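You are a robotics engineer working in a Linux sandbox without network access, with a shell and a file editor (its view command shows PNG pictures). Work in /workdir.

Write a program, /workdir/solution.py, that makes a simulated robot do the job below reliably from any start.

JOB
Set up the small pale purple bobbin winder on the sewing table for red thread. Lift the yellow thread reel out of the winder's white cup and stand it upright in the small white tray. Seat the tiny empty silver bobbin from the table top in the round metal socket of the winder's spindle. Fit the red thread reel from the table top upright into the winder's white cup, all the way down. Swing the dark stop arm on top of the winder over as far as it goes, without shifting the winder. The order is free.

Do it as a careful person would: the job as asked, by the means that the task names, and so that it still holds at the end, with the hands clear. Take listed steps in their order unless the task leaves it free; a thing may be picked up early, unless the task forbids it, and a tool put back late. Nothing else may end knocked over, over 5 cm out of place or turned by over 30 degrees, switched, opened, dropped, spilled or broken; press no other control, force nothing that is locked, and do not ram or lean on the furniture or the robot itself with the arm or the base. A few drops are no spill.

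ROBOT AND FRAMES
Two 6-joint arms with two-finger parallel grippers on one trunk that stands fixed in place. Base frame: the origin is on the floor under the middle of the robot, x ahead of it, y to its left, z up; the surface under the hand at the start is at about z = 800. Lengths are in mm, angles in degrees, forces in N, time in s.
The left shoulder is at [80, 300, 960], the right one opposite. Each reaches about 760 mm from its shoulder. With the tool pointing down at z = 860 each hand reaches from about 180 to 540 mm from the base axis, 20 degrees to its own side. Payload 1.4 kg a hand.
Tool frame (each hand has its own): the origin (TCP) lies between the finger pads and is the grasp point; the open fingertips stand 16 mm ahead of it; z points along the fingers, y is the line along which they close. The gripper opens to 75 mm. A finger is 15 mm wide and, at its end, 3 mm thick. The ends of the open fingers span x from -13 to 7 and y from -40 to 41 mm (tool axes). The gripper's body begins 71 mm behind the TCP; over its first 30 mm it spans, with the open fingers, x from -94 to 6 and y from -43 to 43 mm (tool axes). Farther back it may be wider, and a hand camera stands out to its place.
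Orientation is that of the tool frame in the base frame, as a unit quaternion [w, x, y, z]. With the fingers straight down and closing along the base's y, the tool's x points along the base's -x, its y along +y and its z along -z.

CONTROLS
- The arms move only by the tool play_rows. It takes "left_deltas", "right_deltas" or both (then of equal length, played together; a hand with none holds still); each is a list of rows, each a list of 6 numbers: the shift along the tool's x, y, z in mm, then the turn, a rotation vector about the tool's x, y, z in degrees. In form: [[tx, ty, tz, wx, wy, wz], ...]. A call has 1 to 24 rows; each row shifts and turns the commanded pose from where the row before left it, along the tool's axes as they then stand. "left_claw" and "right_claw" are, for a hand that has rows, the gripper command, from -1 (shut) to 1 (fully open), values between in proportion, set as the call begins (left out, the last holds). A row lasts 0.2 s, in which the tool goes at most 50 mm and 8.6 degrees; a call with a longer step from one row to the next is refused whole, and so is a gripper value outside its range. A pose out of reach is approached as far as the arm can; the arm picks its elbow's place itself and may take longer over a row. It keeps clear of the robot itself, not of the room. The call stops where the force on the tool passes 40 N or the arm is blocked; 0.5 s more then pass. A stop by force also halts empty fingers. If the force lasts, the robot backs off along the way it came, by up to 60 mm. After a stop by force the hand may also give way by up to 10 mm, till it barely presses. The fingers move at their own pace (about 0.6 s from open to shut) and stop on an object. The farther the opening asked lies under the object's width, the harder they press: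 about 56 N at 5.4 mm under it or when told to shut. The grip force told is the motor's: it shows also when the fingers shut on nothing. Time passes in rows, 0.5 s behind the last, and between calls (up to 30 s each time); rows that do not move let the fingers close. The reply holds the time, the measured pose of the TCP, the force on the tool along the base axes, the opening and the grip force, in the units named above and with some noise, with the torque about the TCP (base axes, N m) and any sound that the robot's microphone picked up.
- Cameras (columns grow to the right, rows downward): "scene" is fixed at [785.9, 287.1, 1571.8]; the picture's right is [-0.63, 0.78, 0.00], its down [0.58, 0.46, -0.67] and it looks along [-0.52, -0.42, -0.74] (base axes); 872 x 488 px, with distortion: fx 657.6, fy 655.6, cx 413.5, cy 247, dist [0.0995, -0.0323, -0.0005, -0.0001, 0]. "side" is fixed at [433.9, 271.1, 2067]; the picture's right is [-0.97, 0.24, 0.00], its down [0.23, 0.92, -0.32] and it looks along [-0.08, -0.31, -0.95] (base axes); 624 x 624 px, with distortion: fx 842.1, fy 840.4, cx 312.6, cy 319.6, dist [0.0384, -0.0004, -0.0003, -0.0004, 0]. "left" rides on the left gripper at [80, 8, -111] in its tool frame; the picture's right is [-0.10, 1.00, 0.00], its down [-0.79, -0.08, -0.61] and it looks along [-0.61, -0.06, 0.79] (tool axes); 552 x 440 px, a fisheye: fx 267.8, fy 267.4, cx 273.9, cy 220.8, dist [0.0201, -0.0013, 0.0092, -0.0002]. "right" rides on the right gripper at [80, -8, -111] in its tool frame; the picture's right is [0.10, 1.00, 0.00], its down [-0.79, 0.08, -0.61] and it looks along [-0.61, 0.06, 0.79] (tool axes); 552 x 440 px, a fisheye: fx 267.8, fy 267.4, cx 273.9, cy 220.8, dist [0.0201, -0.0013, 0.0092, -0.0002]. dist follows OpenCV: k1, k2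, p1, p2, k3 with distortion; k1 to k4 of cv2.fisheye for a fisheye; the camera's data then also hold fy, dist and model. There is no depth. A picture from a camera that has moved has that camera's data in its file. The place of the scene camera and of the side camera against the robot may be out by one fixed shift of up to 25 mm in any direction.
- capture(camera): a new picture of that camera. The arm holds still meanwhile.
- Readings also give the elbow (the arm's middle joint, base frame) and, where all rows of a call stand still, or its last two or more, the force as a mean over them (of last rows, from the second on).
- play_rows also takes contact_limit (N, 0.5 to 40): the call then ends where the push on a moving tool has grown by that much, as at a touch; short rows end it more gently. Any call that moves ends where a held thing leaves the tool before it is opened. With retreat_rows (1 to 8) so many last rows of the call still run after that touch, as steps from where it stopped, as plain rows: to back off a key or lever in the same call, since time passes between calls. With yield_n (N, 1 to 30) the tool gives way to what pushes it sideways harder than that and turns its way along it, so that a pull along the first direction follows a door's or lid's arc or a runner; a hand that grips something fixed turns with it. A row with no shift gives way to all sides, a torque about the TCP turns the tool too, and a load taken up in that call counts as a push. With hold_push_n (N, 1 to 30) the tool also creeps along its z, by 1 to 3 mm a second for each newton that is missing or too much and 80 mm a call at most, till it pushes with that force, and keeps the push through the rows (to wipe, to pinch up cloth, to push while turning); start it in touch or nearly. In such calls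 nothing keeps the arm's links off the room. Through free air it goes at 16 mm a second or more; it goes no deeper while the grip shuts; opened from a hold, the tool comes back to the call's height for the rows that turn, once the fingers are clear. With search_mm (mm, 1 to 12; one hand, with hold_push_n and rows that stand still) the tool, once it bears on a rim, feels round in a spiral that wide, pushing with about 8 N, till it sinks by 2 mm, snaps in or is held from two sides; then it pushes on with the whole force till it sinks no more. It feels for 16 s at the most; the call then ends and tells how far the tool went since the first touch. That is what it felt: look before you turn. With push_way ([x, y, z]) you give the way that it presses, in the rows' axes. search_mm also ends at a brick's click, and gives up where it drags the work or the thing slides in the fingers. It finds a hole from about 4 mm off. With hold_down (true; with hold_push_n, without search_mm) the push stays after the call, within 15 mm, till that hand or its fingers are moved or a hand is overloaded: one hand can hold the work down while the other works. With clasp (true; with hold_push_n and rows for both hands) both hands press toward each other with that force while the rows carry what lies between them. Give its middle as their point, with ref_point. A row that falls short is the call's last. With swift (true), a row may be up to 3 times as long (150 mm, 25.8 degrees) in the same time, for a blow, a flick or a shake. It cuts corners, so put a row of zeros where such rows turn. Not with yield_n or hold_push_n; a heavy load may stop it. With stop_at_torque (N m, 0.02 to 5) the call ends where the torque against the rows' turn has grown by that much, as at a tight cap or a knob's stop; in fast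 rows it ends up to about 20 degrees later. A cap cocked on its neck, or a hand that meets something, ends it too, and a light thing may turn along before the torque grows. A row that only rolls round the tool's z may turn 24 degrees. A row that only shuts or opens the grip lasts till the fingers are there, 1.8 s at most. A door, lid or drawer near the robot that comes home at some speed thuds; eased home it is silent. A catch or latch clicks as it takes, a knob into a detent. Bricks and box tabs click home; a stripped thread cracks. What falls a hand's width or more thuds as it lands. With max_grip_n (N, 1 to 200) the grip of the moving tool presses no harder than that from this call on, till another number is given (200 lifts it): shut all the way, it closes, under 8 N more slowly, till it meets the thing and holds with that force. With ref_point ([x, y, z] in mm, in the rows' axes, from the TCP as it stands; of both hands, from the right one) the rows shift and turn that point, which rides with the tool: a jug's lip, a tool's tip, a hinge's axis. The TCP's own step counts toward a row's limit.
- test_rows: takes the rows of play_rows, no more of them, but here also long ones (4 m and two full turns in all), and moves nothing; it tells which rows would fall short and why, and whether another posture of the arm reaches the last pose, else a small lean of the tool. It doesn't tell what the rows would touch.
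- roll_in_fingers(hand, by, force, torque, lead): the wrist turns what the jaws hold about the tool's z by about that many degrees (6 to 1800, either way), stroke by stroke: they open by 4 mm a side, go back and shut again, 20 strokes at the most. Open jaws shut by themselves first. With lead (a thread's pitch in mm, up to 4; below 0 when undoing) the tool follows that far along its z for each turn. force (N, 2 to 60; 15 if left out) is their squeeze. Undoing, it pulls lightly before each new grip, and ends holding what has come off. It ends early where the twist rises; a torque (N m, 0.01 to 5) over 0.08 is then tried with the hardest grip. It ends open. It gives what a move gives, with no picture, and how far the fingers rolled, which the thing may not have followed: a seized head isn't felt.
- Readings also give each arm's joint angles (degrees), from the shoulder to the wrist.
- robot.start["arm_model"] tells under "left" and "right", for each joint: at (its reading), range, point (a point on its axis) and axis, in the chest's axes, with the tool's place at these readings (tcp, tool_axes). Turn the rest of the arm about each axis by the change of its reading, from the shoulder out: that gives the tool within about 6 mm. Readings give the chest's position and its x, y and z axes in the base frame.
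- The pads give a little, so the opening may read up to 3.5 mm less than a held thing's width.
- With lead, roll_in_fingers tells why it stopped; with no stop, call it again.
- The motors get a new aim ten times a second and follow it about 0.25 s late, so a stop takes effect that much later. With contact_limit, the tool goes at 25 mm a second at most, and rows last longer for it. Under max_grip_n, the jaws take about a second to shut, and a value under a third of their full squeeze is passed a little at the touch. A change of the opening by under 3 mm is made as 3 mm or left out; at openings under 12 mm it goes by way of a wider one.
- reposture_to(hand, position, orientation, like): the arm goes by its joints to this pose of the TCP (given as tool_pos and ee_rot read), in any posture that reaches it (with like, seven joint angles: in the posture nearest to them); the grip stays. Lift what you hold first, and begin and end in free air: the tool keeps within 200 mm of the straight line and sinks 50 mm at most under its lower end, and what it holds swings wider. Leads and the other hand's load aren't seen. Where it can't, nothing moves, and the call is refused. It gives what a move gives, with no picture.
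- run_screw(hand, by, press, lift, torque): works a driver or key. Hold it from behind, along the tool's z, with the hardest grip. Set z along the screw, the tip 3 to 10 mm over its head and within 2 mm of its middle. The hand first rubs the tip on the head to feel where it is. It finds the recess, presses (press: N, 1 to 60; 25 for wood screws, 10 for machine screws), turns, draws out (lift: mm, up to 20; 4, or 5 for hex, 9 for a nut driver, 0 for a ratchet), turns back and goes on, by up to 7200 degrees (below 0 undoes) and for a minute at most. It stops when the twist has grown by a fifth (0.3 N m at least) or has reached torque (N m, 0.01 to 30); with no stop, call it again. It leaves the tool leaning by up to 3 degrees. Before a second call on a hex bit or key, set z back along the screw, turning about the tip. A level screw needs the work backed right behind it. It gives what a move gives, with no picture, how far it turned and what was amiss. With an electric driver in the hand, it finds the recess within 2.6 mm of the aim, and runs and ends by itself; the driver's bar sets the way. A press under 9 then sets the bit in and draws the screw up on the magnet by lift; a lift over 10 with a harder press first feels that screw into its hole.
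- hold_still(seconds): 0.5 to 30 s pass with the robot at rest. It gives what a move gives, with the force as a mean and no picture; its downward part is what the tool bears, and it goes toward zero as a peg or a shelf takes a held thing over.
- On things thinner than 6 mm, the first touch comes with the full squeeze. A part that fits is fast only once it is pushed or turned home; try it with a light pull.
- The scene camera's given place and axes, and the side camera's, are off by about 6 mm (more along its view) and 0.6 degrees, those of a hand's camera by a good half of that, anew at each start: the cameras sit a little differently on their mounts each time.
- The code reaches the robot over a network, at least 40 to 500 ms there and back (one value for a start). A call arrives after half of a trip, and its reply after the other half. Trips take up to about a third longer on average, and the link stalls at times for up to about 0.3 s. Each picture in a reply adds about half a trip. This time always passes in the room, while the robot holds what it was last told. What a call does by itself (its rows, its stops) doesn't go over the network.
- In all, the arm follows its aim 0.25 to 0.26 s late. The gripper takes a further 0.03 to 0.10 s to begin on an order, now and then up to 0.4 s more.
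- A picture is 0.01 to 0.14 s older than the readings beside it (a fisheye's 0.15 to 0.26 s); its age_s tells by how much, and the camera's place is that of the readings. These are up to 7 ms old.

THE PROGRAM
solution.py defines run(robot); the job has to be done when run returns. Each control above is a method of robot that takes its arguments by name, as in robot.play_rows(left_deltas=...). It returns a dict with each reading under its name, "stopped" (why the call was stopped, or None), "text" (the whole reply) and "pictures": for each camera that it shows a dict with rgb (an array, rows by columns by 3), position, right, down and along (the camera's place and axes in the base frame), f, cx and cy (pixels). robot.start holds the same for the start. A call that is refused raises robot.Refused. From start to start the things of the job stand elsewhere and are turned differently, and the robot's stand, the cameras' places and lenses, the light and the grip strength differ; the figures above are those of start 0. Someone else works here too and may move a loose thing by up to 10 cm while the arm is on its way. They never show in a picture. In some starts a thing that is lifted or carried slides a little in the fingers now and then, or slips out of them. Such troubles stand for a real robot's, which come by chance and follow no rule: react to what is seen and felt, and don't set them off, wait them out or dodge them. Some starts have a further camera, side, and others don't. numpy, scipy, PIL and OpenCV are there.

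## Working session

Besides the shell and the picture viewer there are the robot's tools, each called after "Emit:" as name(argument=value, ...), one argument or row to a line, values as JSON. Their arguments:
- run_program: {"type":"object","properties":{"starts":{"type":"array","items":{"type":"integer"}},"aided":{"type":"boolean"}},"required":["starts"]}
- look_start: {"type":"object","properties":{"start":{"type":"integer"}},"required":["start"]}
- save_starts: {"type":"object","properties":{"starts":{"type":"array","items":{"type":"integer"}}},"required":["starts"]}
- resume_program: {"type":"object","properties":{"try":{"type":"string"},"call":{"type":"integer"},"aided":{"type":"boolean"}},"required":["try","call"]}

Start 0 reads:
t: 0.0
left_tool_pos: [392.4, 297.5, 889.6]
left_ee_rot: [-0.01, 0.004, 1.0, -0.003]
left_force: [0.6, -0.1, -1.0]
left_torque: [-0.02, -0.03, 0.01]
left_width: 75.0
left_grip_force: 0.0
left_joint angles: [0.3, 26.6, 0.0, 92.6, 61.9, 89.6, -0.3]
left_elbow: [198.0, 299.0, 1195.9]
right_tool_pos: [397.1, -298.2, 884.5]
right_ee_rot: [0.0, -0.003, 1.0, 0.003]
right_force: [0.3, -0.8, -0.7]
right_torque: [-0.02, 0.0, -0.01]
right_width: 75.0
right_grip_force: 0.1
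right_joint angles: [0.1, 26.8, 0.0, 93.3, 59.9, 89.6, -0.1]
right_elbow: [199.2, -300.1, 1196.0]
chest position: [-0.0, 0.0, 959.9]
chest axes: [[1.0, 0.0, 0.0], [0.0, 1.0, 0.0], [0.0, 0.0, 1.0]]
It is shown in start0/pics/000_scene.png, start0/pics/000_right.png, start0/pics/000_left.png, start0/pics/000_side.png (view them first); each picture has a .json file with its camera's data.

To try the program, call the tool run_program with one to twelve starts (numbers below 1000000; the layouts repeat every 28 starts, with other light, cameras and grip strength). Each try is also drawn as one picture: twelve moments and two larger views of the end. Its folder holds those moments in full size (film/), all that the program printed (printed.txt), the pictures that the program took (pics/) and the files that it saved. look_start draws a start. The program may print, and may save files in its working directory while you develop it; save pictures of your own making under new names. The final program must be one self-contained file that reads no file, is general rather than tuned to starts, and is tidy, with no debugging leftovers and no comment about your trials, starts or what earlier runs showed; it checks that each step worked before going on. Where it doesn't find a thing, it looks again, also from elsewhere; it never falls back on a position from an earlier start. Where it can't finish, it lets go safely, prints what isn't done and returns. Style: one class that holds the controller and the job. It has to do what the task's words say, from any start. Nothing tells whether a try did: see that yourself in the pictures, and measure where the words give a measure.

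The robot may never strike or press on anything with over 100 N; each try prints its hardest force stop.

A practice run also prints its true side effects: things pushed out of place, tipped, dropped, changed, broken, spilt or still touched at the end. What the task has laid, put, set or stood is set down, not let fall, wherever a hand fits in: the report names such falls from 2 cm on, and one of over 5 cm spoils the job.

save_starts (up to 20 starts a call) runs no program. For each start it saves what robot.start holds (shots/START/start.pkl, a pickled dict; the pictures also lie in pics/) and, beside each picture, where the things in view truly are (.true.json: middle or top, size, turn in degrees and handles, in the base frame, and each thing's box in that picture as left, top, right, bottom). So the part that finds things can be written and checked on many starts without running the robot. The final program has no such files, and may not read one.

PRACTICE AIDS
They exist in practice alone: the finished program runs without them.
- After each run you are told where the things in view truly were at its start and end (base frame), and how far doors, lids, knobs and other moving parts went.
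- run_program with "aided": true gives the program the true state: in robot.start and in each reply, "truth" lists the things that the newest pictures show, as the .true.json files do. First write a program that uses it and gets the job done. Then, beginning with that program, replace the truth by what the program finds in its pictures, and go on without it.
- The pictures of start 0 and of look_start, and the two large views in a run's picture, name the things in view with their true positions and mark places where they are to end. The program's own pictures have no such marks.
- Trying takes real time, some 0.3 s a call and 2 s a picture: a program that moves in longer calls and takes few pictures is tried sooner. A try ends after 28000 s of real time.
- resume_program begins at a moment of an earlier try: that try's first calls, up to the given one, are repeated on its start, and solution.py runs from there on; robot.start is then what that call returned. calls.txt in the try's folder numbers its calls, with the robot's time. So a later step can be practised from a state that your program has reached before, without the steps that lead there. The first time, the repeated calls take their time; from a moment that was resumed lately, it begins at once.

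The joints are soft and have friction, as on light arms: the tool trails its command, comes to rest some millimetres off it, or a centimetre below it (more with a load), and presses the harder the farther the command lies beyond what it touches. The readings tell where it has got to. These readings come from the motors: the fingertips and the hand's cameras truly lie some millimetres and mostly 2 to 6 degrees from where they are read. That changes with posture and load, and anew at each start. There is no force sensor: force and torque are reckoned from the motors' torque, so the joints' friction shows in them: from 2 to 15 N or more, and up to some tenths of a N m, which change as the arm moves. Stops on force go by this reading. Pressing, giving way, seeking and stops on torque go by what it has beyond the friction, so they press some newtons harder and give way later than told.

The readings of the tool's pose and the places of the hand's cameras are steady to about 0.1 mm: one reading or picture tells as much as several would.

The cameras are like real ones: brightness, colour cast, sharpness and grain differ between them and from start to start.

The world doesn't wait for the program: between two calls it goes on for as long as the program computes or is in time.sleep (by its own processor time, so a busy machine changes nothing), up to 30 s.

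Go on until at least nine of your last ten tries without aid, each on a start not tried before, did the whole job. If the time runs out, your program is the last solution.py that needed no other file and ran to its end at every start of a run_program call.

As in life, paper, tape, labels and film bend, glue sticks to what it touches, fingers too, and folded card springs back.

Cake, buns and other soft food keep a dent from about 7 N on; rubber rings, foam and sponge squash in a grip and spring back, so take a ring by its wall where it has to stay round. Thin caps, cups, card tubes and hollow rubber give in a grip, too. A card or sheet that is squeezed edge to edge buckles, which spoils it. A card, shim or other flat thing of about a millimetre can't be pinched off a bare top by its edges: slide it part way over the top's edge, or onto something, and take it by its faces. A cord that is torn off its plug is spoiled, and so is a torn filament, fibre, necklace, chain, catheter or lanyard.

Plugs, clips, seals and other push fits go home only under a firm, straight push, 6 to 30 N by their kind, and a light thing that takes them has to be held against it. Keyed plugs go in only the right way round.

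```bash
cd /workdir; ls -laR . | head -50; cat start0/pics/*.json; nproc; free -g; python3 -c "import cv2, scipy, numpy, sys; print(cv2.__version__, scipy.__version__, numpy.__version__, sys.version)"; pip list 2>/dev/null
```

```text
.:
total 16
drwxr-xr-x  4 agent agent 4096 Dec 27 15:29 .
drwxr-xr-x 22 root  root  4096 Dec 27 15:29 ..
drwxr-xr-x  2 agent agent 4096 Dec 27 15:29 pics
drwxr-xr-x  3 agent agent 4096 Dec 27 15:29 start0

./pics:
total 8
drwxr-xr-x 2 agent agent 4096 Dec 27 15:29 .
drwxr-xr-x 4 agent agent 4096 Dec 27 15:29 ..

./start0:
total 12
drwxr-xr-x 3 agent agent 4096 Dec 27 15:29 .
drwxr-xr-x 4 agent agent 4096 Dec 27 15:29 ..
drwxr-xr-x 2 agent agent 4096 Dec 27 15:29 pics

./start0/pics:
total 1816
drwxr-xr-x 2 agent agent   4096 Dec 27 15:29 .
drwxr-xr-x 3 agent agent   4096 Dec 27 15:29 ..
-rw-r--r-- 1 agent agent    274 Jan  1  1970 000_left.json
-rw-r--r-- 1 agent agent 375298 Jan  1  1970 000_left.png
-rw-r--r-- 1 agent agent    270 Jan  1  1970 000_right.json
-rw-r--r-- 1 agent agent 327166 Jan  1  1970 000_right.png
-rw-r--r-- 1 agent agent    275 Jan  1  1970 000_scene.json
-rw-r--r-- 1 agent agent 638369 Jan  1  1970 000_scene.png
-rw-r--r-- 1 agent agent    275 Jan  1  1970 000_side.json
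-rw-r--r-- 1 agent agent 487474 Jan  1  1970 000_side.png
{"position": [314.5, 307.5, 1001.8], "right": [0.1065, 0.9942, -0.0104], "down": [0.7975, -0.0792, 0.5981], "along": [0.5939, -0.072, -0.8014], "f": 267.8, "cx": 273.9, "cy": 220.8, "fy": 267.4, "dist": [0.0201, -0.0013, 0.0092, -0.0002], "model": "fisheye", "age_s": 0.189}{"position": [316.0, -307.0, 994.6], "right": [-0.1025, 0.9947, 0.0046], "down": [0.7862, 0.0782, 0.613], "along": [0.6094, 0.0664, -0.79], "f": 267.8, "cx": 273.9, "cy": 220.8, "fy": 267.4, "dist": [0.0201, -0.0013, 0.0092, -0.0002], "model": "fisheye", "age_s": 0.212}{"position": [785.9, 287.1, 1571.8], "right": [-0.6276, 0.7786, 0.0], "down": [0.5766, 0.4647, -0.672], "along": [-0.5232, -0.4217, -0.7405], "f": 657.6, "cx": 413.5, "cy": 247.0, "fy": 655.6, "dist": [0.0995, -0.0323, -0.0005, -0.0001, 0], "model": "radial", "age_s": 0.032}{"position": [433.9, 271.1, 2067.0], "right": [-0.9701, 0.2428, 0.0], "down": [0.2302, 0.9195, -0.3186], "along": [-0.0774, -0.309, -0.9479], "f": 842.1, "cx": 312.6, "cy": 319.6, "fy": 840.4, "dist": [0.0384, -0.0004, -0.0003, -0.0004, 0], "model": "radial", "age_s": 0.049}2
               total        used        free      shared  buff/cache   available
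Mem:               3           0           3           0           0           3
Swap:              0           0           0
4.12.0 1.16.1 2.3.5 3.13.15 (main, Aug  5 2026, 12:25:43) [GCC 15.3.0]
```

View /workdir/start0/pics/000_scene.png

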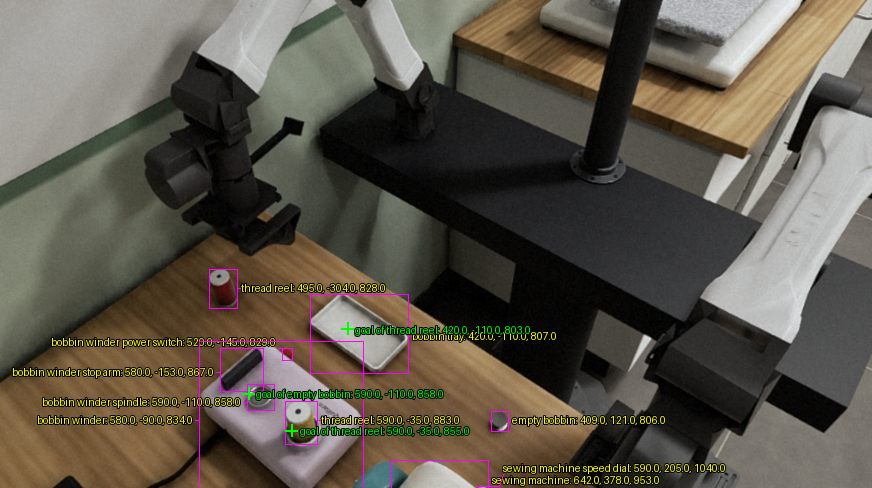

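View /workdir/start0/pics/000_side.png

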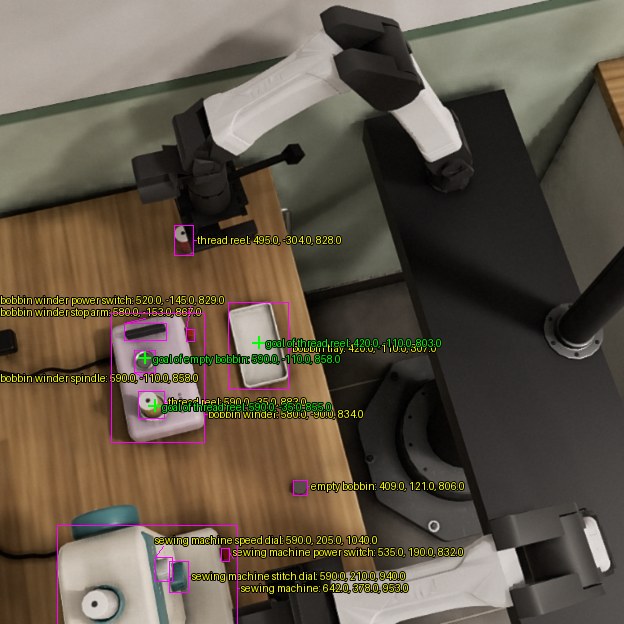

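View /workdir/start0/pics/000_left.png

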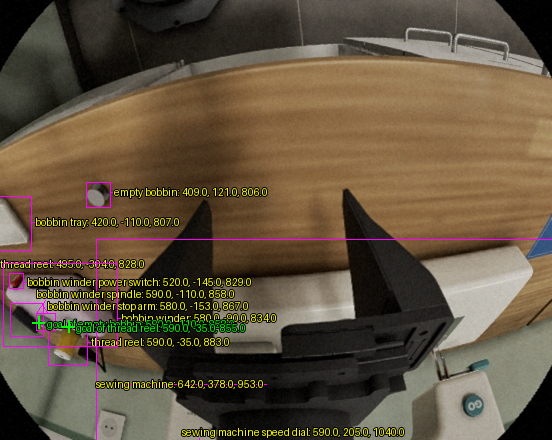

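View /workdir/start0/pics/000_right.png

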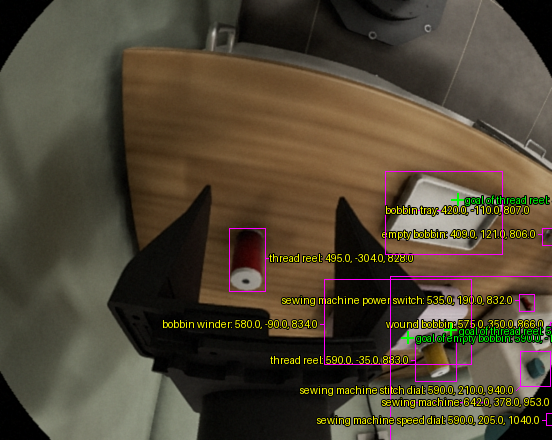

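Emit:
save_starts(
  starts=[0,1,2,3,4,5,6,7,8,9,10,11,12,13,14,15,16,17,18,19],
)

```text
shots/0: start.pkl, pics/000_scene.true.json, pics/000_right.true.json, pics/000_left.true.json, pics/000_side.true.json
shots/1: start.pkl, pics/000_scene.true.json, pics/000_right.true.json, pics/000_left.true.json, pics/000_side.true.json
shots/2: start.pkl, pics/000_scene.true.json, pics/000_right.true.json, pics/000_left.true.json, pics/000_side.true.json
shots/3: start.pkl, pics/000_scene.true.json, pics/000_right.true.json, pics/000_left.true.json, pics/000_side.true.json
shots/4: start.pkl, pics/000_scene.true.json, pics/000_right.true.json, pics/000_left.true.json, pics/000_side.true.json
shots/5: start.pkl, pics/000_scene.true.json, pics/000_right.true.json, pics/000_left.true.json, pics/000_side.true.json
shots/6: start.pkl, pics/000_scene.true.json, pics/000_right.true.json, pics/000_left.true.json, pics/000_side.true.json
shots/7: start.pkl, pics/000_scene.true.json, pics/000_right.true.json, pics/000_left.true.json, pics/000_side.true.json
shots/8: start.pkl, pics/000_scene.true.json, pics/000_right.true.json, pics/000_left.true.json, pics/000_side.true.json
shots/9: start.pkl, pics/000_scene.true.json, pics/000_right.true.json, pics/000_left.true.json, pics/000_side.true.json
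shots/10: start.pkl, pics/000_scene.true.json, pics/000_right.true.json, pics/000_left.true.json, pics/000_side.true.json
shots/11: start.pkl, pics/000_scene.true.json, pics/000_right.true.json, pics/000_left.true.json, pics/000_side.true.json
shots/12: start.pkl, pics/000_scene.true.json, pics/000_right.true.json, pics/000_left.true.json, pics/000_side.true.json
shots/13: start.pkl, pics/000_scene.true.json, pics/000_right.true.json, pics/000_left.true.json, pics/000_side.true.json
shots/14: start.pkl, pics/000_scene.true.json, pics/000_right.true.json, pics/000_left.true.json, pics/000_side.true.json
shots/15: start.pkl, pics/000_scene.true.json, pics/000_right.true.json, pics/000_left.true.json, pics/000_side.true.json
shots/16: start.pkl, pics/000_scene.true.json, pics/000_right.true.json, pics/000_left.true.json, pics/000_side.true.json
shots/17: start.pkl, pics/000_scene.true.json, pics/000_right.true.json, pics/000_left.true.json, pics/000_side.true.json
shots/18: start.pkl, pics/000_scene.true.json, pics/000_right.true.json, pics/000_left.true.json, pics/000_side.true.json
shots/19: start.pkl, pics/000_scene.true.json, pics/000_right.true.json, pics/000_left.true.json, pics/000_side.true.json
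```

Emit:
save_starts(
  starts=[20,21,22,23,24,25,26,27,28,29,30,31,32,33,34,35,36,37,38,39],
)

```text
shots/20: start.pkl, pics/000_scene.true.json, pics/000_right.true.json, pics/000_left.true.json, pics/000_side.true.json
shots/21: start.pkl, pics/000_scene.true.json, pics/000_right.true.json, pics/000_left.true.json, pics/000_side.true.json
shots/22: start.pkl, pics/000_scene.true.json, pics/000_right.true.json, pics/000_left.true.json, pics/000_side.true.json
shots/23: start.pkl, pics/000_scene.true.json, pics/000_right.true.json, pics/000_left.true.json, pics/000_side.true.json
shots/24: start.pkl, pics/000_scene.true.json, pics/000_right.true.json, pics/000_left.true.json, pics/000_side.true.json
shots/25: start.pkl, pics/000_scene.true.json, pics/000_right.true.json, pics/000_left.true.json, pics/000_side.true.json
shots/26: start.pkl, pics/000_scene.true.json, pics/000_right.true.json, pics/000_left.true.json, pics/000_side.true.json
shots/27: start.pkl, pics/000_scene.true.json, pics/000_right.true.json, pics/000_left.true.json, pics/000_side.true.json
shots/28: start.pkl, pics/000_scene.true.json, pics/000_right.true.json, pics/000_left.true.json, pics/000_side.true.json
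shots/29: start.pkl, pics/000_scene.true.json, pics/000_right.true.json, pics/000_left.true.json, pics/000_side.true.json
shots/30: start.pkl, pics/000_scene.true.json, pics/000_right.true.json, pics/000_left.true.json, pics/000_side.true.json
shots/31: start.pkl, pics/000_scene.true.json, pics/000_right.true.json, pics/000_left.true.json, pics/000_side.true.json
shots/32: start.pkl, pics/000_scene.true.json, pics/000_right.true.json, pics/000_left.true.json, pics/000_side.true.json
shots/33: start.pkl, pics/000_scene.true.json, pics/000_right.true.json, pics/000_left.true.json, pics/000_side.true.json
shots/34: start.pkl, pics/000_scene.true.json, pics/000_right.true.json, pics/000_left.true.json, pics/000_side.true.json
shots/35: start.pkl, pics/000_scene.true.json, pics/000_right.true.json, pics/000_left.true.json, pics/000_side.true.json
shots/36: start.pkl, pics/000_scene.true.json, pics/000_right.true.json, pics/000_left.true.json, pics/000_side.true.json
shots/37: start.pkl, pics/000_scene.true.json, pics/000_right.true.json, pics/000_left.true.json, pics/000_side.true.json
shots/38: start.pkl, pics/000_scene.true.json, pics/000_right.true.json, pics/000_left.true.json, pics/000_side.true.json
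shots/39: start.pkl, pics/000_scene.true.json, pics/000_right.true.json, pics/000_left.true.json, pics/000_side.true.json
```

```bash
cd /workdir; ls -R shots/0; python3 -c "
import pickle, json
s=pickle.load(open('shots/0/start.pkl','rb'))
for k,v in s.items():
    if k=='pictures':
        for c,p in v.items(): print(c,{a:(b if a!='rgb' else b.shape) for a,b in p.items()})
    else: print(k,':',v)
"; cat shots/0/pics/000_side.true.json; echo; cat shots/0/pics/000_right.true.json
```

```text
shots/0:
pics
start.pkl

shots/0/pics:
000_left.json
000_left.png
000_left.true.json
000_right.json
000_right.png
000_right.true.json
000_scene.json
000_scene.png
000_scene.true.json
000_side.json
000_side.png
000_side.true.json
stopped : None
text : t: 0.0
left_tool_pos: [392.4, 297.5, 889.6]
left_ee_rot: [-0.01, 0.004, 1.0, -0.003]
left_force: [0.6, -0.1, -1.0]
left_torque: [-0.02, -0.03, 0.01]
left_width: 75.0
left_grip_force: 0.0
left_joint angles: [0.3, 26.6, 0.0, 92.6, 61.9, 89.6, -0.3]
left_elbow: [198.0, 299.0, 1195.9]
right_tool_pos: [397.1, -298.2, 884.5]
right_ee_rot: [0.0, -0.003, 1.0, 0.003]
right_force: [0.3, -0.8, -0.7]
right_torque: [-0.02, 0.0, -0.01]
right_width: 75.0
right_grip_force: 0.1
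right_joint angles: [0.1, 26.8, 0.0, 93.3, 59.9, 89.6, -0.1]
right_elbow: [199.2, -300.1, 1196.0]
chest position: [-0.0, 0.0, 959.9]
chest axes: [[1.0, 0.0, 0.0], [0.0, 1.0, 0.0], [0.0, 0.0, 1.0]]
t : 0.0
left_tool_pos : [392.4, 297.5, 889.6]
left_ee_rot : [-0.01, 0.004, 1.0, -0.003]
left_force : [0.6, -0.1, -1.0]
left_torque : [-0.02, -0.03, 0.01]
left_width : 75.0
left_grip_force : 0.0
left_joint angles : [0.3, 26.6, 0.0, 92.6, 61.9, 89.6, -0.3]
left_elbow : [198.0, 299.0, 1195.9]
right_tool_pos : [397.1, -298.2, 884.5]
right_ee_rot : [0.0, -0.003, 1.0, 0.003]
right_force : [0.3, -0.8, -0.7]
right_torque : [-0.02, 0.0, -0.01]
right_width : 75.0
right_grip_force : 0.1
right_joint angles : [0.1, 26.8, 0.0, 93.3, 59.9, 89.6, -0.1]
right_elbow : [199.2, -300.1, 1196.0]
chest position : [-0.0, 0.0, 959.9]
chest axes : [[1.0, 0.0, 0.0], [0.0, 1.0, 0.0], [0.0, 0.0, 1.0]]
scene {'position': array([ 785.9,  287.1, 1571.8]), 'right': array([-0.6276,  0.7786,  0.    ]), 'down': array([ 0.5766,  0.4647, -0.672 ]), 'along': array([-0.5232, -0.4217, -0.7405]), 'f': 657.6, 'cx': 413.5, 'cy': 247.0, 'fy': 655.6, 'dist': array([ 0.0995, -0.0323, -0.0005, -0.0001,  0.    ]), 'model': 'radial', 'age_s': 0.032, 'rgb': (488, 872, 3)}
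right {'position': array([ 316. , -307. ,  994.6]), 'right': array([-0.1025,  0.9947,  0.0046]), 'down': array([0.7862, 0.0782, 0.613 ]), 'along': array([ 0.6094,  0.0664, -0.79  ]), 'f': 267.8, 'cx': 273.9, 'cy': 220.8, 'fy': 267.4, 'dist': array([ 0.0201, -0.0013,  0.0092, -0.0002]), 'model': 'fisheye', 'age_s': 0.212, 'rgb': (440, 552, 3)}
left {'position': array([ 314.5,  307.5, 1001.8]), 'right': array([ 0.1065,  0.9942, -0.0104]), 'down': array([ 0.7975, -0.0792,  0.5981]), 'along': array([ 0.5939, -0.072 , -0.8014]), 'f': 267.8, 'cx': 273.9, 'cy': 220.8, 'fy': 267.4, 'dist': array([ 0.0201, -0.0013,  0.0092, -0.0002]), 'model': 'fisheye', 'age_s': 0.189, 'rgb': (440, 552, 3)}
side {'position': array([ 433.9,  271.1, 2067. ]), 'right': array([-0.9701,  0.2428,  0.    ]), 'down': array([ 0.2302,  0.9195, -0.3186]), 'along': array([-0.0774, -0.309 , -0.9479]), 'f': 842.1, 'cx': 312.6, 'cy': 319.6, 'fy': 840.4, 'dist': array([ 0.0384, -0.0004, -0.0003, -0.0004,  0.    ]), 'model': 'radial', 'age_s': 0.049, 'rgb': (624, 624, 3)}
arm_model : {'left': {'at': [0.26, 26.58, 0.0, 92.61, 61.89, 89.58, -0.28], 'range': [[-148.0, 173.0], [-88.0, 118.0], [0.0, 0.0], [2.0, 175.0], [-88.0, 88.0], [2.0, 178.0], [-118.0, 118.0]], 'point': [[60.0, 300.0, -40.9], [80.0, 299.9, 0.0], [80.0, 299.9, 0.0], [198.1, 299.3, 236.1], [441.3, 298.2, 169.0], [479.4, 298.1, 94.2], [439.2, 298.0, 59.7]], 'axis': [[0.0, 0.0, -1.0], [0.0046, 1.0, 0.0], [0.0, 0.0, 0.0], [0.0046, 1.0, 0.0], [0.0046, 1.0, 0.0], [0.9998, -0.0046, -0.0189], [0.019, 0.0072, 0.9998]], 'slides': [False, False, False, False, False, False, False], 'tcp': [392.7, 297.5, -70.4], 'tool_axes': [[-0.9998, 0.0094, 0.0189], [0.0093, 0.9999, -0.0074], [-0.019, -0.0072, -0.9998]]}, 'right': {'at': [0.14, 26.78, 0.0, 93.27, 59.91, 89.64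, -0.13], 'range': [[-148.0, 173.0], [-88.0, 118.0], [0.0, 0.0], [2.0, 175.0], [-88.0, 88.0], [2.0, 178.0], [-118.0, 118.0]], 'point': [[60.0, -300.0, -40.9], [80.0, -299.9, 0.0], [80.0, -299.9, 0.0], [198.9, -299.6, 235.7], [441.1, -299.0, 165.0], [480.6, -299.0, 91.0], [441.1, -298.8, 55.7]], 'axis': [[0.0, 0.0, 1.0], [-0.0025, 1.0, 0.0], [0.0, 0.0, 0.0], [-0.0025, 1.0, 0.0], [-0.0025, 1.0, 0.0], [-1.0, -0.0025, -0.0007], [0.0007, 0.0063, -1.0]], 'slides': [False, False, False, False, False, False, False], 'tcp': [397.2, -298.2, -75.4], 'tool_axes': [[-1.0, -0.0048, -0.0007], [-0.0048, 1.0, 0.0063], [0.0007, 0.0063, -1.0]]}}
{"time_s": 0.0, "things": [{"name": "thread reel", "centre": [590.0, -35.0, 883.0], "size": [27.0, 27.0, 56.0], "yaw": 90.0, "tilt": 0, "foot_top_z": [855.0, 911.0], "box": [138, 391, 164, 418]}, {"name": "bobbin tray", "top": [420.0, -110.0, 803.0], "size": [114.0, 54.0], "yaw": 90.0}, {"name": "empty bobbin", "centre": [409.0, 121.0, 806.0], "size": [21.0, 20.0, 12.0], "yaw": 16.0, "tilt": 0, "foot_top_z": [800.0, 811.0], "box": [293, 480, 307, 495]}, {"name": "winder spindle", "top": [590.0, -110.0, 858.0], "size": [24.0, 24.0], "yaw": -90.0}, {"name": "thread reel", "centre": [495.0, -304.0, 828.0], "size": [27.0, 27.0, 56.0], "yaw": -20.0, "tilt": 0, "foot_top_z": [800.0, 856.0], "box": [174, 225, 193, 255]}, {"name": "winder reel cup", "top": [590.0, -35.0, 855.0], "size": [34.0, 34.0], "yaw": -90.0}, {"name": "bobbin winder stop arm", "centre": [580.0, -153.0, 867.0], "handles": [[560.0, -153.0, 870.0]], "moves": "turns", "axis": [0.0, 0.0, -1.0], "pivot": [608.0, -153.0, 860.0], "now": 0.0, "shut_open": [0.0, 25.0], "box": [124, 323, 166, 340]}, {"name": "sewing machine power switch", "centre": [535.0, 190.0, 832.0], "handles": [[531.0, 190.0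, 832.0]], "moves": "turns", "axis": [0.0, 1.0, 0.0], "pivot": [538.0, 190.0, 833.0], "now": -0.0, "shut_open": [0.0, 24.0], "box": [221, 548, 229, 561]}, {"name": "wound bobbin", "centre": [575.0, 350.0, 866.0], "size": [21.0, 20.0, 12.0], "yaw": 90.0, "tilt": 0, "foot_top_z": [860.0, 871.0]}, {"name": "bobbin winder power switch", "centre": [520.0, -145.0, 829.0], "handles": [[516.0, -145.0, 829.0]], "moves": "turns", "axis": [0.0, 1.0, 0.0], "pivot": [523.0, -145.0, 830.0], "now": -0.0, "shut_open": [0.0, 24.0], "box": [186, 329, 194, 341]}, {"name": "bobbin tray", "centre": [420.0, -110.0, 807.0], "size": [130.0, 70.0, 14.0], "yaw": 90.0, "tilt": 0, "foot_top_z": [800.0, 814.0], "box": [228, 302, 288, 389]}, {"name": "sewing machine stitch dial", "centre": [590.0, 210.0, 940.0], "handles": [[588.0, 210.0, 940.0]], "moves": "turns", "axis": [1.0, 0.0, 0.0], "pivot": [600.0, 210.0, 940.0], "now": -60.0, "shut_open": [-60.0, 60.0], "box": [169, 561, 188, 592]}, {"name": "sewing machine", "centre": [642.0, 378.0, 953.0], "size": [464.0, 204.0, 306.0], "yaw": -90.0, "tilt": 0, "foot_top_z": [800.0, 1106.0], "box": [57, 525, 237, 641]}, {"name": "sewing machine speed dial", "centre": [590.0, 205.0, 1040.0], "handles": [[589.0, 205.0, 1040.0]], "moves": "turns", "axis": [1.0, 0.0, 0.0], "pivot": [598.0, 205.0, 1040.0], "now": -60.0, "shut_open": [-60.0, 60.0], "box": [155, 557, 172, 581]}, {"name": "bobbin winder spindle", "centre": [590.0, -110.0, 858.0], "moves": "turns", "axis": [0.0, 0.0, 1.0], "pivot": [590.0, -110.0, 856.0], "now": -0.0, "shut_open": [0.0, 360.0], "box": [134, 350, 155, 372]}, {"name": "bobbin winder", "centre": [580.0, -90.0, 834.0], "size": [180.0, 110.0, 69.0], "yaw": -90.0, "tilt": 0, "foot_top_z": [800.0, 869.0], "box": [111, 313, 204, 442]}]}
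{"time_s": 0.0, "things": [{"name": "thread reel", "centre": [590.0, -35.0, 883.0], "size": [27.0, 27.0, 56.0], "yaw": 90.0, "tilt": 0, "foot_top_z": [855.0, 911.0], "box": [415, 337, 456, 381]}, {"name": "bobbin tray", "top": [420.0, -110.0, 803.0], "size": [114.0, 54.0], "yaw": 90.0}, {"name": "empty bobbin", "centre": [409.0, 121.0, 806.0], "size": [21.0, 20.0, 12.0], "yaw": 16.0, "tilt": 0, "foot_top_z": [800.0, 811.0], "box": [542, 228, 557, 245]}, {"name": "winder spindle", "top": [590.0, -110.0, 858.0], "size": [24.0, 24.0], "yaw": -90.0}, {"name": "thread reel", "centre": [495.0, -304.0, 828.0], "size": [27.0, 27.0, 56.0], "yaw": -20.0, "tilt": 0, "foot_top_z": [800.0, 856.0], "box": [229, 228, 265, 291]}, {"name": "winder reel cup", "top": [590.0, -35.0, 855.0], "size": [34.0, 34.0], "yaw": -90.0}, {"name": "bobbin winder stop arm", "centre": [580.0, -153.0, 867.0], "handles": [[560.0, -153.0, 870.0]], "moves": "turns", "axis": [0.0, 0.0, -1.0], "pivot": [608.0, -153.0, 860.0], "now": 0.0, "shut_open": [0.0, 25.0]}, {"name": "sewing machine power switch", "centre": [535.0, 190.0, 832.0], "handles": [[531.0, 190.0, 832.0]], "moves": "turns", "axis": [0.0, 1.0, 0.0], "pivot": [538.0, 190.0, 833.0], "now": -0.0, "shut_open": [0.0, 24.0], "box": [519, 294, 534, 311]}, {"name": "wound bobbin", "centre": [575.0, 350.0, 866.0], "size": [21.0, 20.0, 12.0], "yaw": 90.0, "tilt": 0, "foot_top_z": [860.0, 871.0], "box": [550, 322, 559, 330]}, {"name": "bobbin winder power switch", "centre": [520.0, -145.0, 829.0], "handles": [[516.0, -145.0, 829.0]], "moves": "turns", "axis": [0.0, 1.0, 0.0], "pivot": [523.0, -145.0, 830.0], "now": -0.0, "shut_open": [0.0, 24.0]}, {"name": "bobbin tray", "centre": [420.0, -110.0, 807.0], "size": [130.0, 70.0, 14.0], "yaw": 90.0, "tilt": 0,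 "foot_top_z": [800.0, 814.0], "box": [385, 171, 502, 254]}, {"name": "sewing machine stitch dial", "centre": [590.0, 210.0, 940.0], "handles": [[588.0, 210.0, 940.0]], "moves": "turns", "axis": [1.0, 0.0, 0.0], "pivot": [600.0, 210.0, 940.0], "now": -60.0, "shut_open": [-60.0, 60.0], "box": [520, 351, 550, 386]}, {"name": "sewing machine", "centre": [642.0, 378.0, 953.0], "size": [464.0, 204.0, 306.0], "yaw": -90.0, "tilt": 0, "foot_top_z": [800.0, 1106.0], "box": [390, 276, 588, 515]}, {"name": "sewing machine speed dial", "centre": [590.0, 205.0, 1040.0], "handles": [[589.0, 205.0, 1040.0]], "moves": "turns", "axis": [1.0, 0.0, 0.0], "pivot": [598.0, 205.0, 1040.0], "now": -60.0, "shut_open": [-60.0, 60.0], "box": [546, 413, 554, 425]}, {"name": "bobbin winder spindle", "centre": [590.0, -110.0, 858.0], "moves": "turns", "axis": [0.0, 0.0, 1.0], "pivot": [590.0, -110.0, 856.0], "now": -0.0, "shut_open": [0.0, 360.0]}, {"name": "bobbin winder", "centre": [580.0, -90.0, 834.0], "size": [180.0, 110.0, 69.0], "yaw": -90.0, "tilt": 0, "foot_top_z": [800.0, 869.0], "box": [324, 279, 471, 364]}]}
```

```bash
cd /workdir; mkdir -p dev; cat > dev/lay.py <<'E'
import pickle, json, glob, numpy as np
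def truth(n):
    out={}
    for f in sorted(glob.glob(f'/workdir/shots/{n}/pics/*.true.json')):
        for t in json.load(open(f))['things']:
            nm=t['name']
            if nm=='thread reel': nm='yellow' if t['centre'][2]-t['size'][2]/2>t.get('x',0)+ (json.load(open(f))['things'] and 0) and t['foot_top_z'][0]>TZ(n)+20 else 'red'
            if 'top' in t: nm+=' top'
            out.setdefault(nm,t)
    return out
def TZ(n):
    for f in sorted(glob.glob(f'/workdir/shots/{n}/pics/*.true.json')):
        for t in json.load(open(f))['things']:
            if t['name']=='bobbin winder': return t['foot_top_z'][0]
if __name__=='__main__':
  for n in range(40):
    t=truth(n); s=pickle.load(open(f'/workdir/shots/{n}/start.pkl','rb'))
    g=lambda k,f='centre': (t[k][f] if k in t else None)
    print(n,'W',g('bobbin winder'),g('bobbin winder','yaw'),g('bobbin winder','size'),'red',g('red'),'bob',g('empty bobbin'),'tray',g('bobbin tray'),g('bobbin tray','yaw'),'SM',g('sewing machine'),g('sewing machine','yaw'), list(s['pictures']))
    print('    ',[k for k in t if k not in ('bobbin winder','red','empty bobbin','bobbin tray','sewing machine','yellow') and 'sewing' not in k and 'winder' not in k], s['left_tool_pos'], s['right_tool_pos'], s['pictures']['scene']['position'])
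E
python3 dev/lay.py
```

```text
0 W [580.0, -90.0, 834.0] -90.0 [180.0, 110.0, 69.0] red [495.0, -304.0, 828.0] bob [409.0, 121.0, 806.0] tray [420.0, -110.0, 807.0] 90.0 SM [642.0, 378.0, 953.0] -90.0 ['scene', 'right', 'left', 'side']
     ['bobbin tray top', 'wound bobbin'] [392.4, 297.5, 889.6] [397.1, -298.2, 884.5] [ 785.9  287.1 1571.8]Traceback (most recent call last):
  File "/workdir/dev/lay.py", line 17, in <module>
    t=truth(n); s=pickle.load(open(f'/workdir/shots/{n}/start.pkl','rb'))
  File "/workdir/dev/lay.py", line 7, in truth
    if nm=='thread reel': nm='yellow' if t['centre'][2]-t['size'][2]/2>t.get('x',0)+ (json.load(open(f))['things'] and 0) and t['foot_top_z'][0]>TZ(n)+20 else 'red'
                                                                                                                                                 ~~~~~^~~
TypeError: unsupported operand type(s) for +: 'NoneType' and 'int'
```

```bash
cd /workdir; cat > dev/mont.py <<'E'
import pickle, cv2, numpy as np, sys
cam=sys.argv[1]; ns=list(map(int,sys.argv[3:])); cols=int(sys.argv[2])
ims=[]
for n in ns:
    s=pickle.load(open(f'/workdir/shots/{n}/start.pkl','rb'))
    im=s['pictures'][cam]['rgb'][...,::-1].copy()
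    cv2.putText(im,str(n),(10,30),0,1,(0,255,255),2); ims.append(im)
h=max(i.shape[0] for i in ims); w=max(i.shape[1] for i in ims)
ims=[cv2.copyMakeBorder(i,0,h-i.shape[0],0,w-i.shape[1],0) for i in ims]
while len(ims)%cols: ims.append(np.zeros_like(ims[0]))
cv2.imwrite('/workdir/dev/m.png',np.vstack([np.hstack(ims[i:i+cols]) for i in range(0,len(ims),cols)]))
E
python3 dev/mont.py scene 2 0 1 2 3 4 5 6 7
```

```text
(no output)
```

View /workdir/dev/m.png

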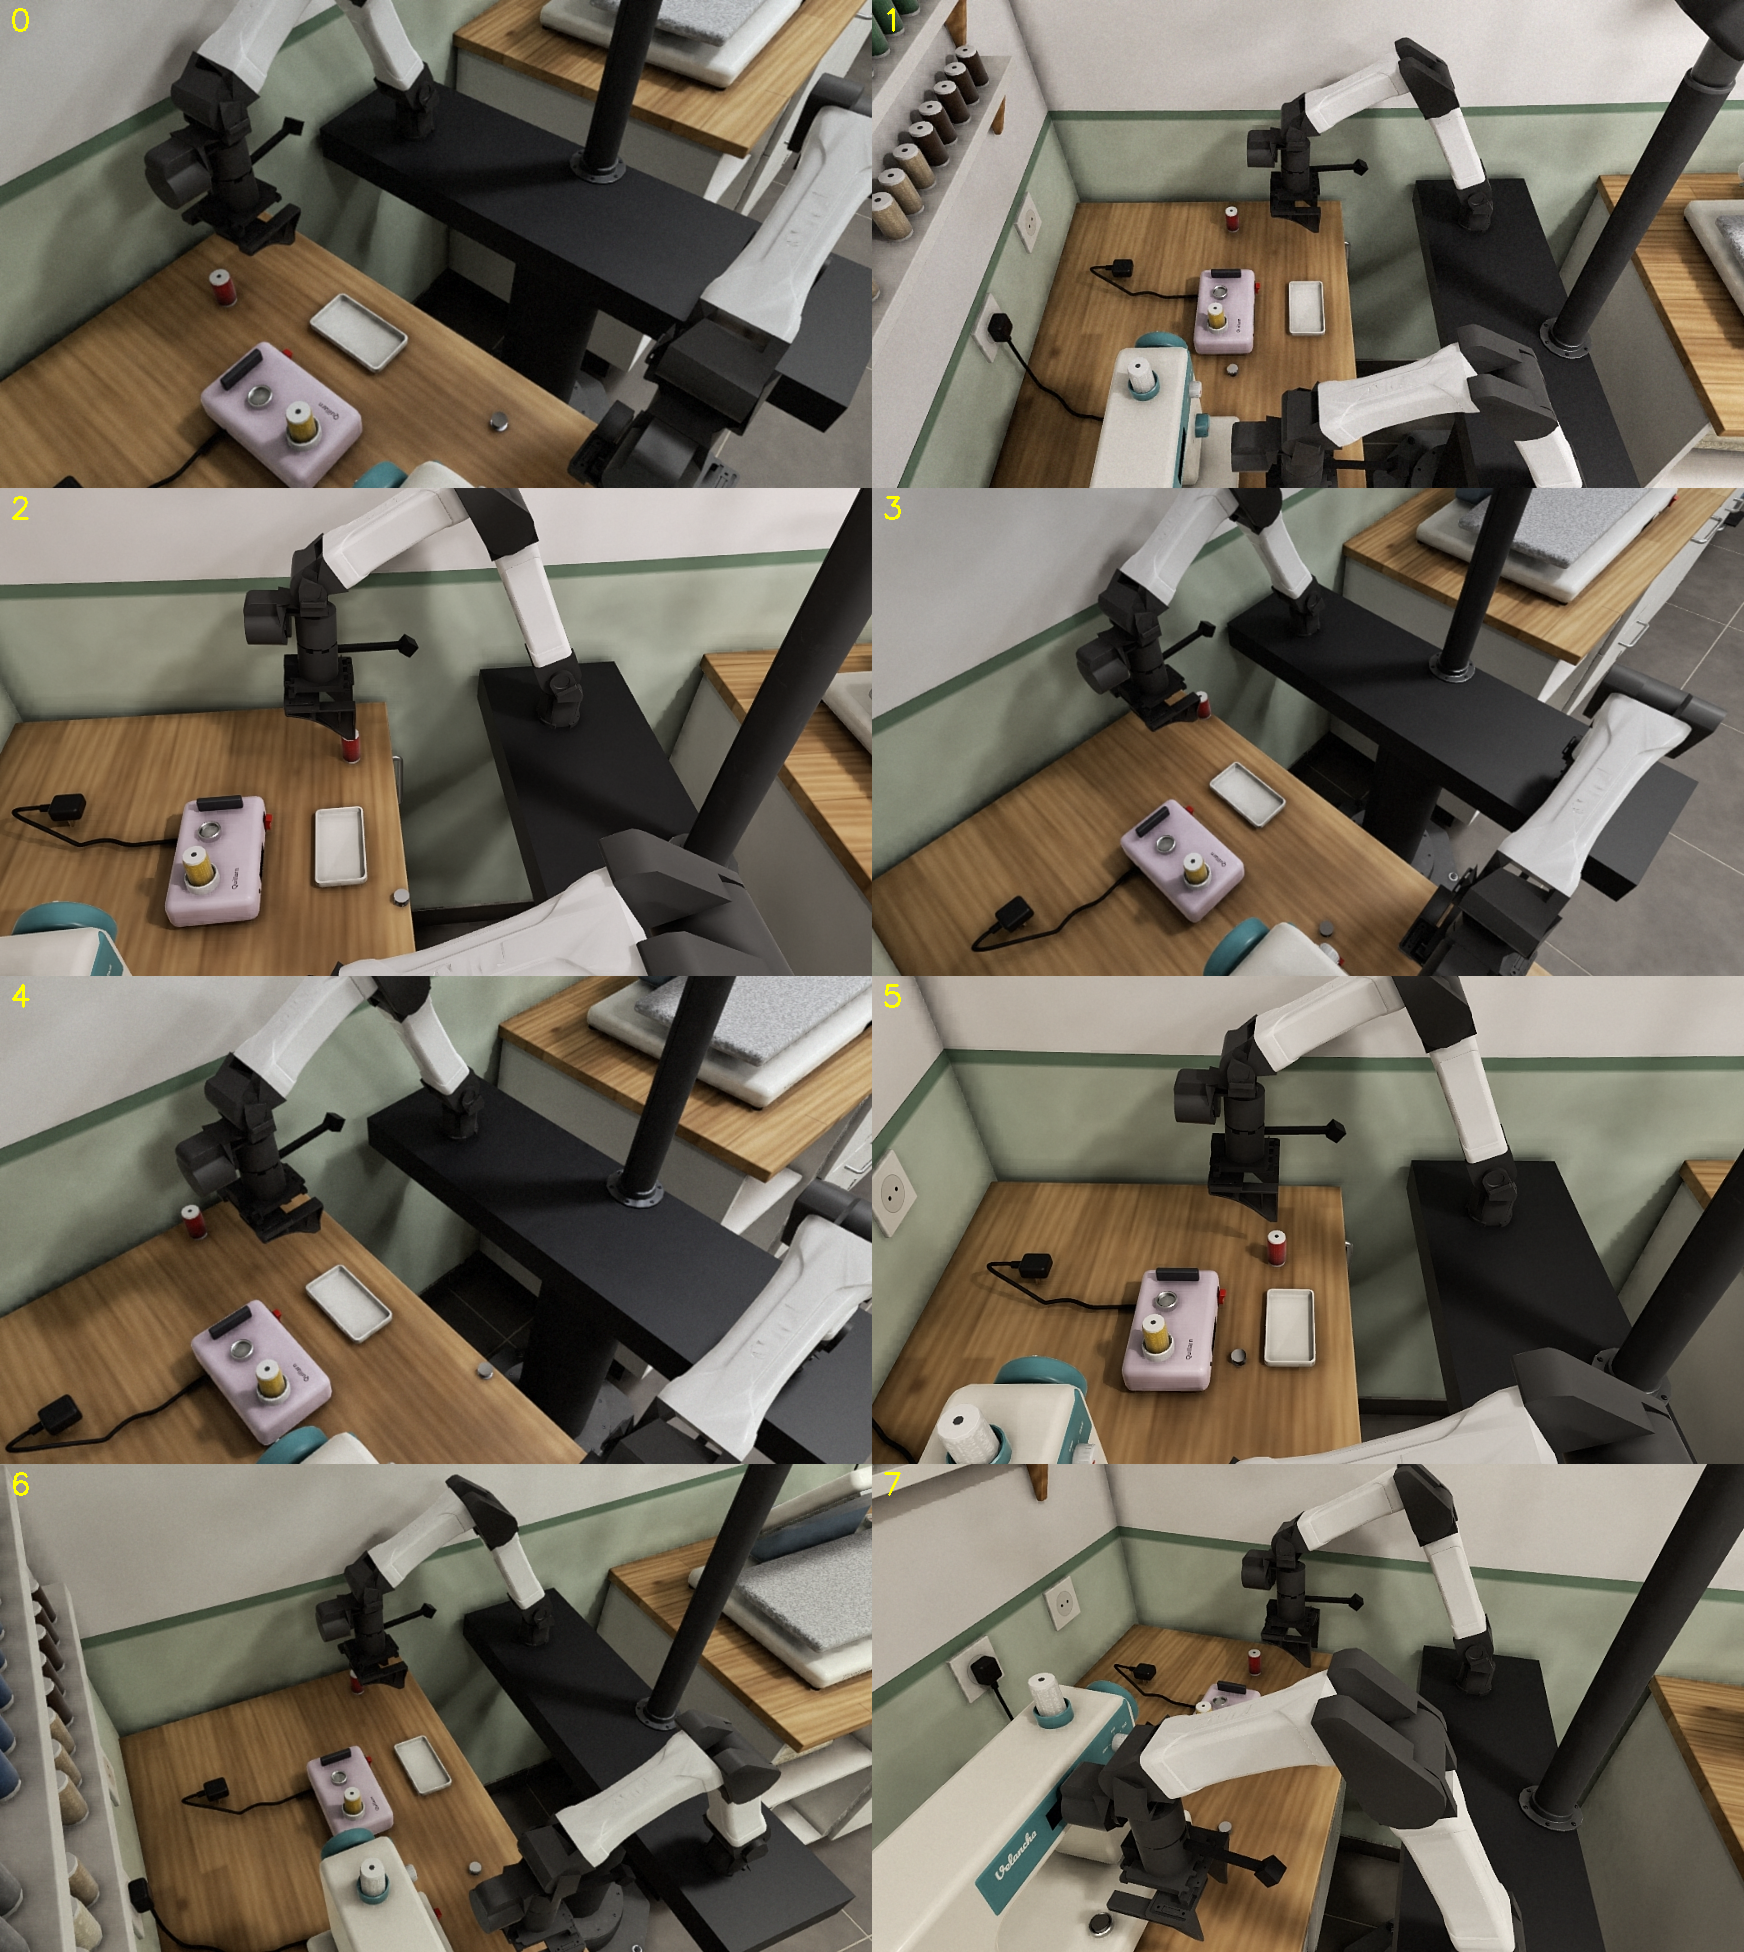

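```bash
cd /workdir; cat shots/1/pics/000_side.true.json; echo; cat shots/1/pics/000_right.true.json | head -c 1500; ls shots/1/pics shots/7/pics
```

```text
{"time_s": 0.0, "things": [{"name": "thread reel", "centre": [590.0, -35.0, 883.0], "size": [27.0, 27.0, 56.0], "yaw": 90.0, "tilt": 0, "foot_top_z": [855.0, 911.0], "box": [289, 476, 315, 512]}, {"name": "bobbin tray", "top": [420.0, -110.0, 803.0], "size": [114.0, 54.0], "yaw": 90.0}, {"name": "empty bobbin", "centre": [562.0, 32.0, 806.0], "size": [21.0, 20.0, 12.0], "yaw": -93.0, "tilt": 0, "foot_top_z": [800.0, 811.0], "box": [351, 515, 369, 535]}, {"name": "winder spindle", "top": [590.0, -110.0, 858.0], "size": [24.0, 24.0], "yaw": -90.0}, {"name": "thread reel", "centre": [580.0, -342.0, 828.0], "size": [27.0, 27.0, 56.0], "yaw": 19.0, "tilt": 0, "foot_top_z": [800.0, 856.0], "box": [109, 343, 138, 378]}, {"name": "winder reel cup", "top": [590.0, -35.0, 855.0], "size": [34.0, 34.0], "yaw": -90.0}, {"name": "bobbin winder stop arm", "centre": [580.0, -153.0, 867.0], "handles": [[560.0, -153.0, 870.0]], "moves": "turns", "axis": [0.0, 0.0, -1.0], "pivot": [608.0, -153.0, 860.0], "now": 0.0, "shut_open": [0.0, 25.0], "box": [211, 411, 248, 455]}, {"name": "sewing machine power switch", "centre": [535.0, 190.0, 832.0], "handles": [[531.0, 190.0, 832.0]], "moves": "turns", "axis": [0.0, 1.0, 0.0], "pivot": [538.0, 190.0, 833.0], "now": -0.0, "shut_open": [0.0, 24.0], "box": [483, 575, 498, 590]}, {"name": "wound bobbin", "centre": [575.0, 350.0, 866.0], "size": [21.0, 20.0, 12.0], "yaw": 90.0, "tilt": 0, "foot_top_z": [860.0, 871.0]}, {"name": "bobbin winder power switch", "centre": [520.0, -145.0, 829.0], "handles": [[516.0, -145.0, 829.0]], "moves": "turns", "axis": [0.0, 1.0, 0.0], "pivot": [523.0, -145.0, 830.0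], "now": -0.0, "shut_open": [0.0, 24.0], "box": [263, 402, 274, 415]}, {"name": "bobbin tray", "centre": [420.0, -110.0, 807.0], "size": [130.0, 70.0, 14.0], "yaw": 90.0, "tilt": 0, "foot_top_z": [800.0, 814.0], "box": [283, 332, 387, 420]}, {"name": "sewing machine stitch dial", "centre": [590.0, 210.0, 940.0], "handles": [[588.0, 210.0, 940.0]], "moves": "turns", "axis": [1.0, 0.0, 0.0], "pivot": [600.0, 210.0, 940.0], "now": -60.0, "shut_open": [-60.0, 60.0]}, {"name": "sewing machine", "centre": [642.0, 378.0, 953.0], "size": [464.0, 204.0, 306.0], "yaw": -90.0, "tilt": 0, "foot_top_z": [800.0, 1106.0], "box": [426, 568, 562, 641]}, {"name": "sewing machine speed dial", "centre": [590.0, 205.0, 1040.0], "handles": [[589.0, 205.0, 1040.0]], "moves": "turns", "axis": [1.0, 0.0, 0.0], "pivot": [598.0, 205.0, 1040.0], "now": -60.0, "shut_open": [-60.0, 60.0], "box": [511, 601, 538, 625]}, {"name": "bobbin winder spindle", "centre": [590.0, -110.0, 858.0], "moves": "turns", "axis": [0.0, 0.0, 1.0], "pivot": [590.0, -110.0, 856.0], "now": -0.0, "shut_open": [0.0, 360.0], "box": [240, 449, 265, 475]}, {"name": "sewing machine start key", "centre": [598.0, 480.0, 975.0], "handles": [[595.0, 480.0, 975.0]], "moves": "slides", "axis": [1.0, 0.0, 0.0], "now": -0.0, "shut_open": [0.0, 3.0]}]}
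{"time_s": 0.0, "things": [{"name": "thread reel", "centre": [590.0, -35.0, 883.0], "size": [27.0, 27.0, 56.0], "yaw": 90.0, "tilt": 0, "foot_top_z": [855.0, 911.0], "box": [440, 319, 482, 366]}, {"name": "bobbin tray", "top": [420.0, -110.0, 803.0], "size": [114.0, 54.0], "yaw": 90.0}, {"name": "empty bobbin", "centre": [562.0, 32.0, 806.0], "size": [21.0, 20.0, 12.0], "yaw": -93.0, "tilt": 0, "foot_top_z": [800.0, 811.0]}, {"name": "winder spindle", "top": [590.0, -110.0, 858.0], "size": [24.0, 24.0], "yaw": -90.0}, {"name": "thread reel", "centre": [580.0, -342.0, 828.0], "size": [27.0, 27.0, 56.0], "yaw": 19.0, "tilt": 0, "foot_top_z": [800.0, 856.0], "box": [210, 278, 237, 298]}, {"name": "winder reel cup", "top": [590.0, -35.0, 855.0], "size": [34.0, 34.0], "yaw": -90.0}, {"name": "bobbin winder stop arm", "centre": [580.0, -153.0, 867.0], "handles": [[560.0, -153.0, 870.0]], "moves": "turns", "axis": [0.0, 0.0, -1.0], "pivot": [608.0, -153.0, 860.0], "now": 0.0, "shut_open": [0.0, 25.0]}, {"name": "sewing machine power switch", "centre": [535.0, 190.0, 832.0], "handles": [[531.0, 190.0, 832.0]], "moves": "turns", "axis": [0.0, 1.0, 0.0], "pivot": [538.0, 190.0, 833.0], "now": -0.0, "shut_open": [0.0, 24.0], "box": [540, 269, 554, 284]}, {"name": "wound bobbin", "centre": [575.0, 350.0, 866.0], "size": [21.0, 20.0, 12.0], "yaw": 90.0, "tilt": 0, "foot_top_z": [860.0, 871.0], "box": [572, 293, 582, 303]}, {"name": "bobbin winder power switch", "centre": [520.0, -145.0, 8shots/1/pics:
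000_left.json
000_left.png
000_left.true.json
000_right.json
000_right.png
000_right.true.json
000_scene.json
000_scene.png
000_scene.true.json
000_side.json
000_side.png
000_side.true.json

shots/7/pics:
000_left.json
000_left.png
000_left.true.json
000_right.json
000_right.png
000_right.true.json
000_scene.json
000_scene.png
000_scene.true.json
000_side.json
000_side.png
000_side.true.json
```

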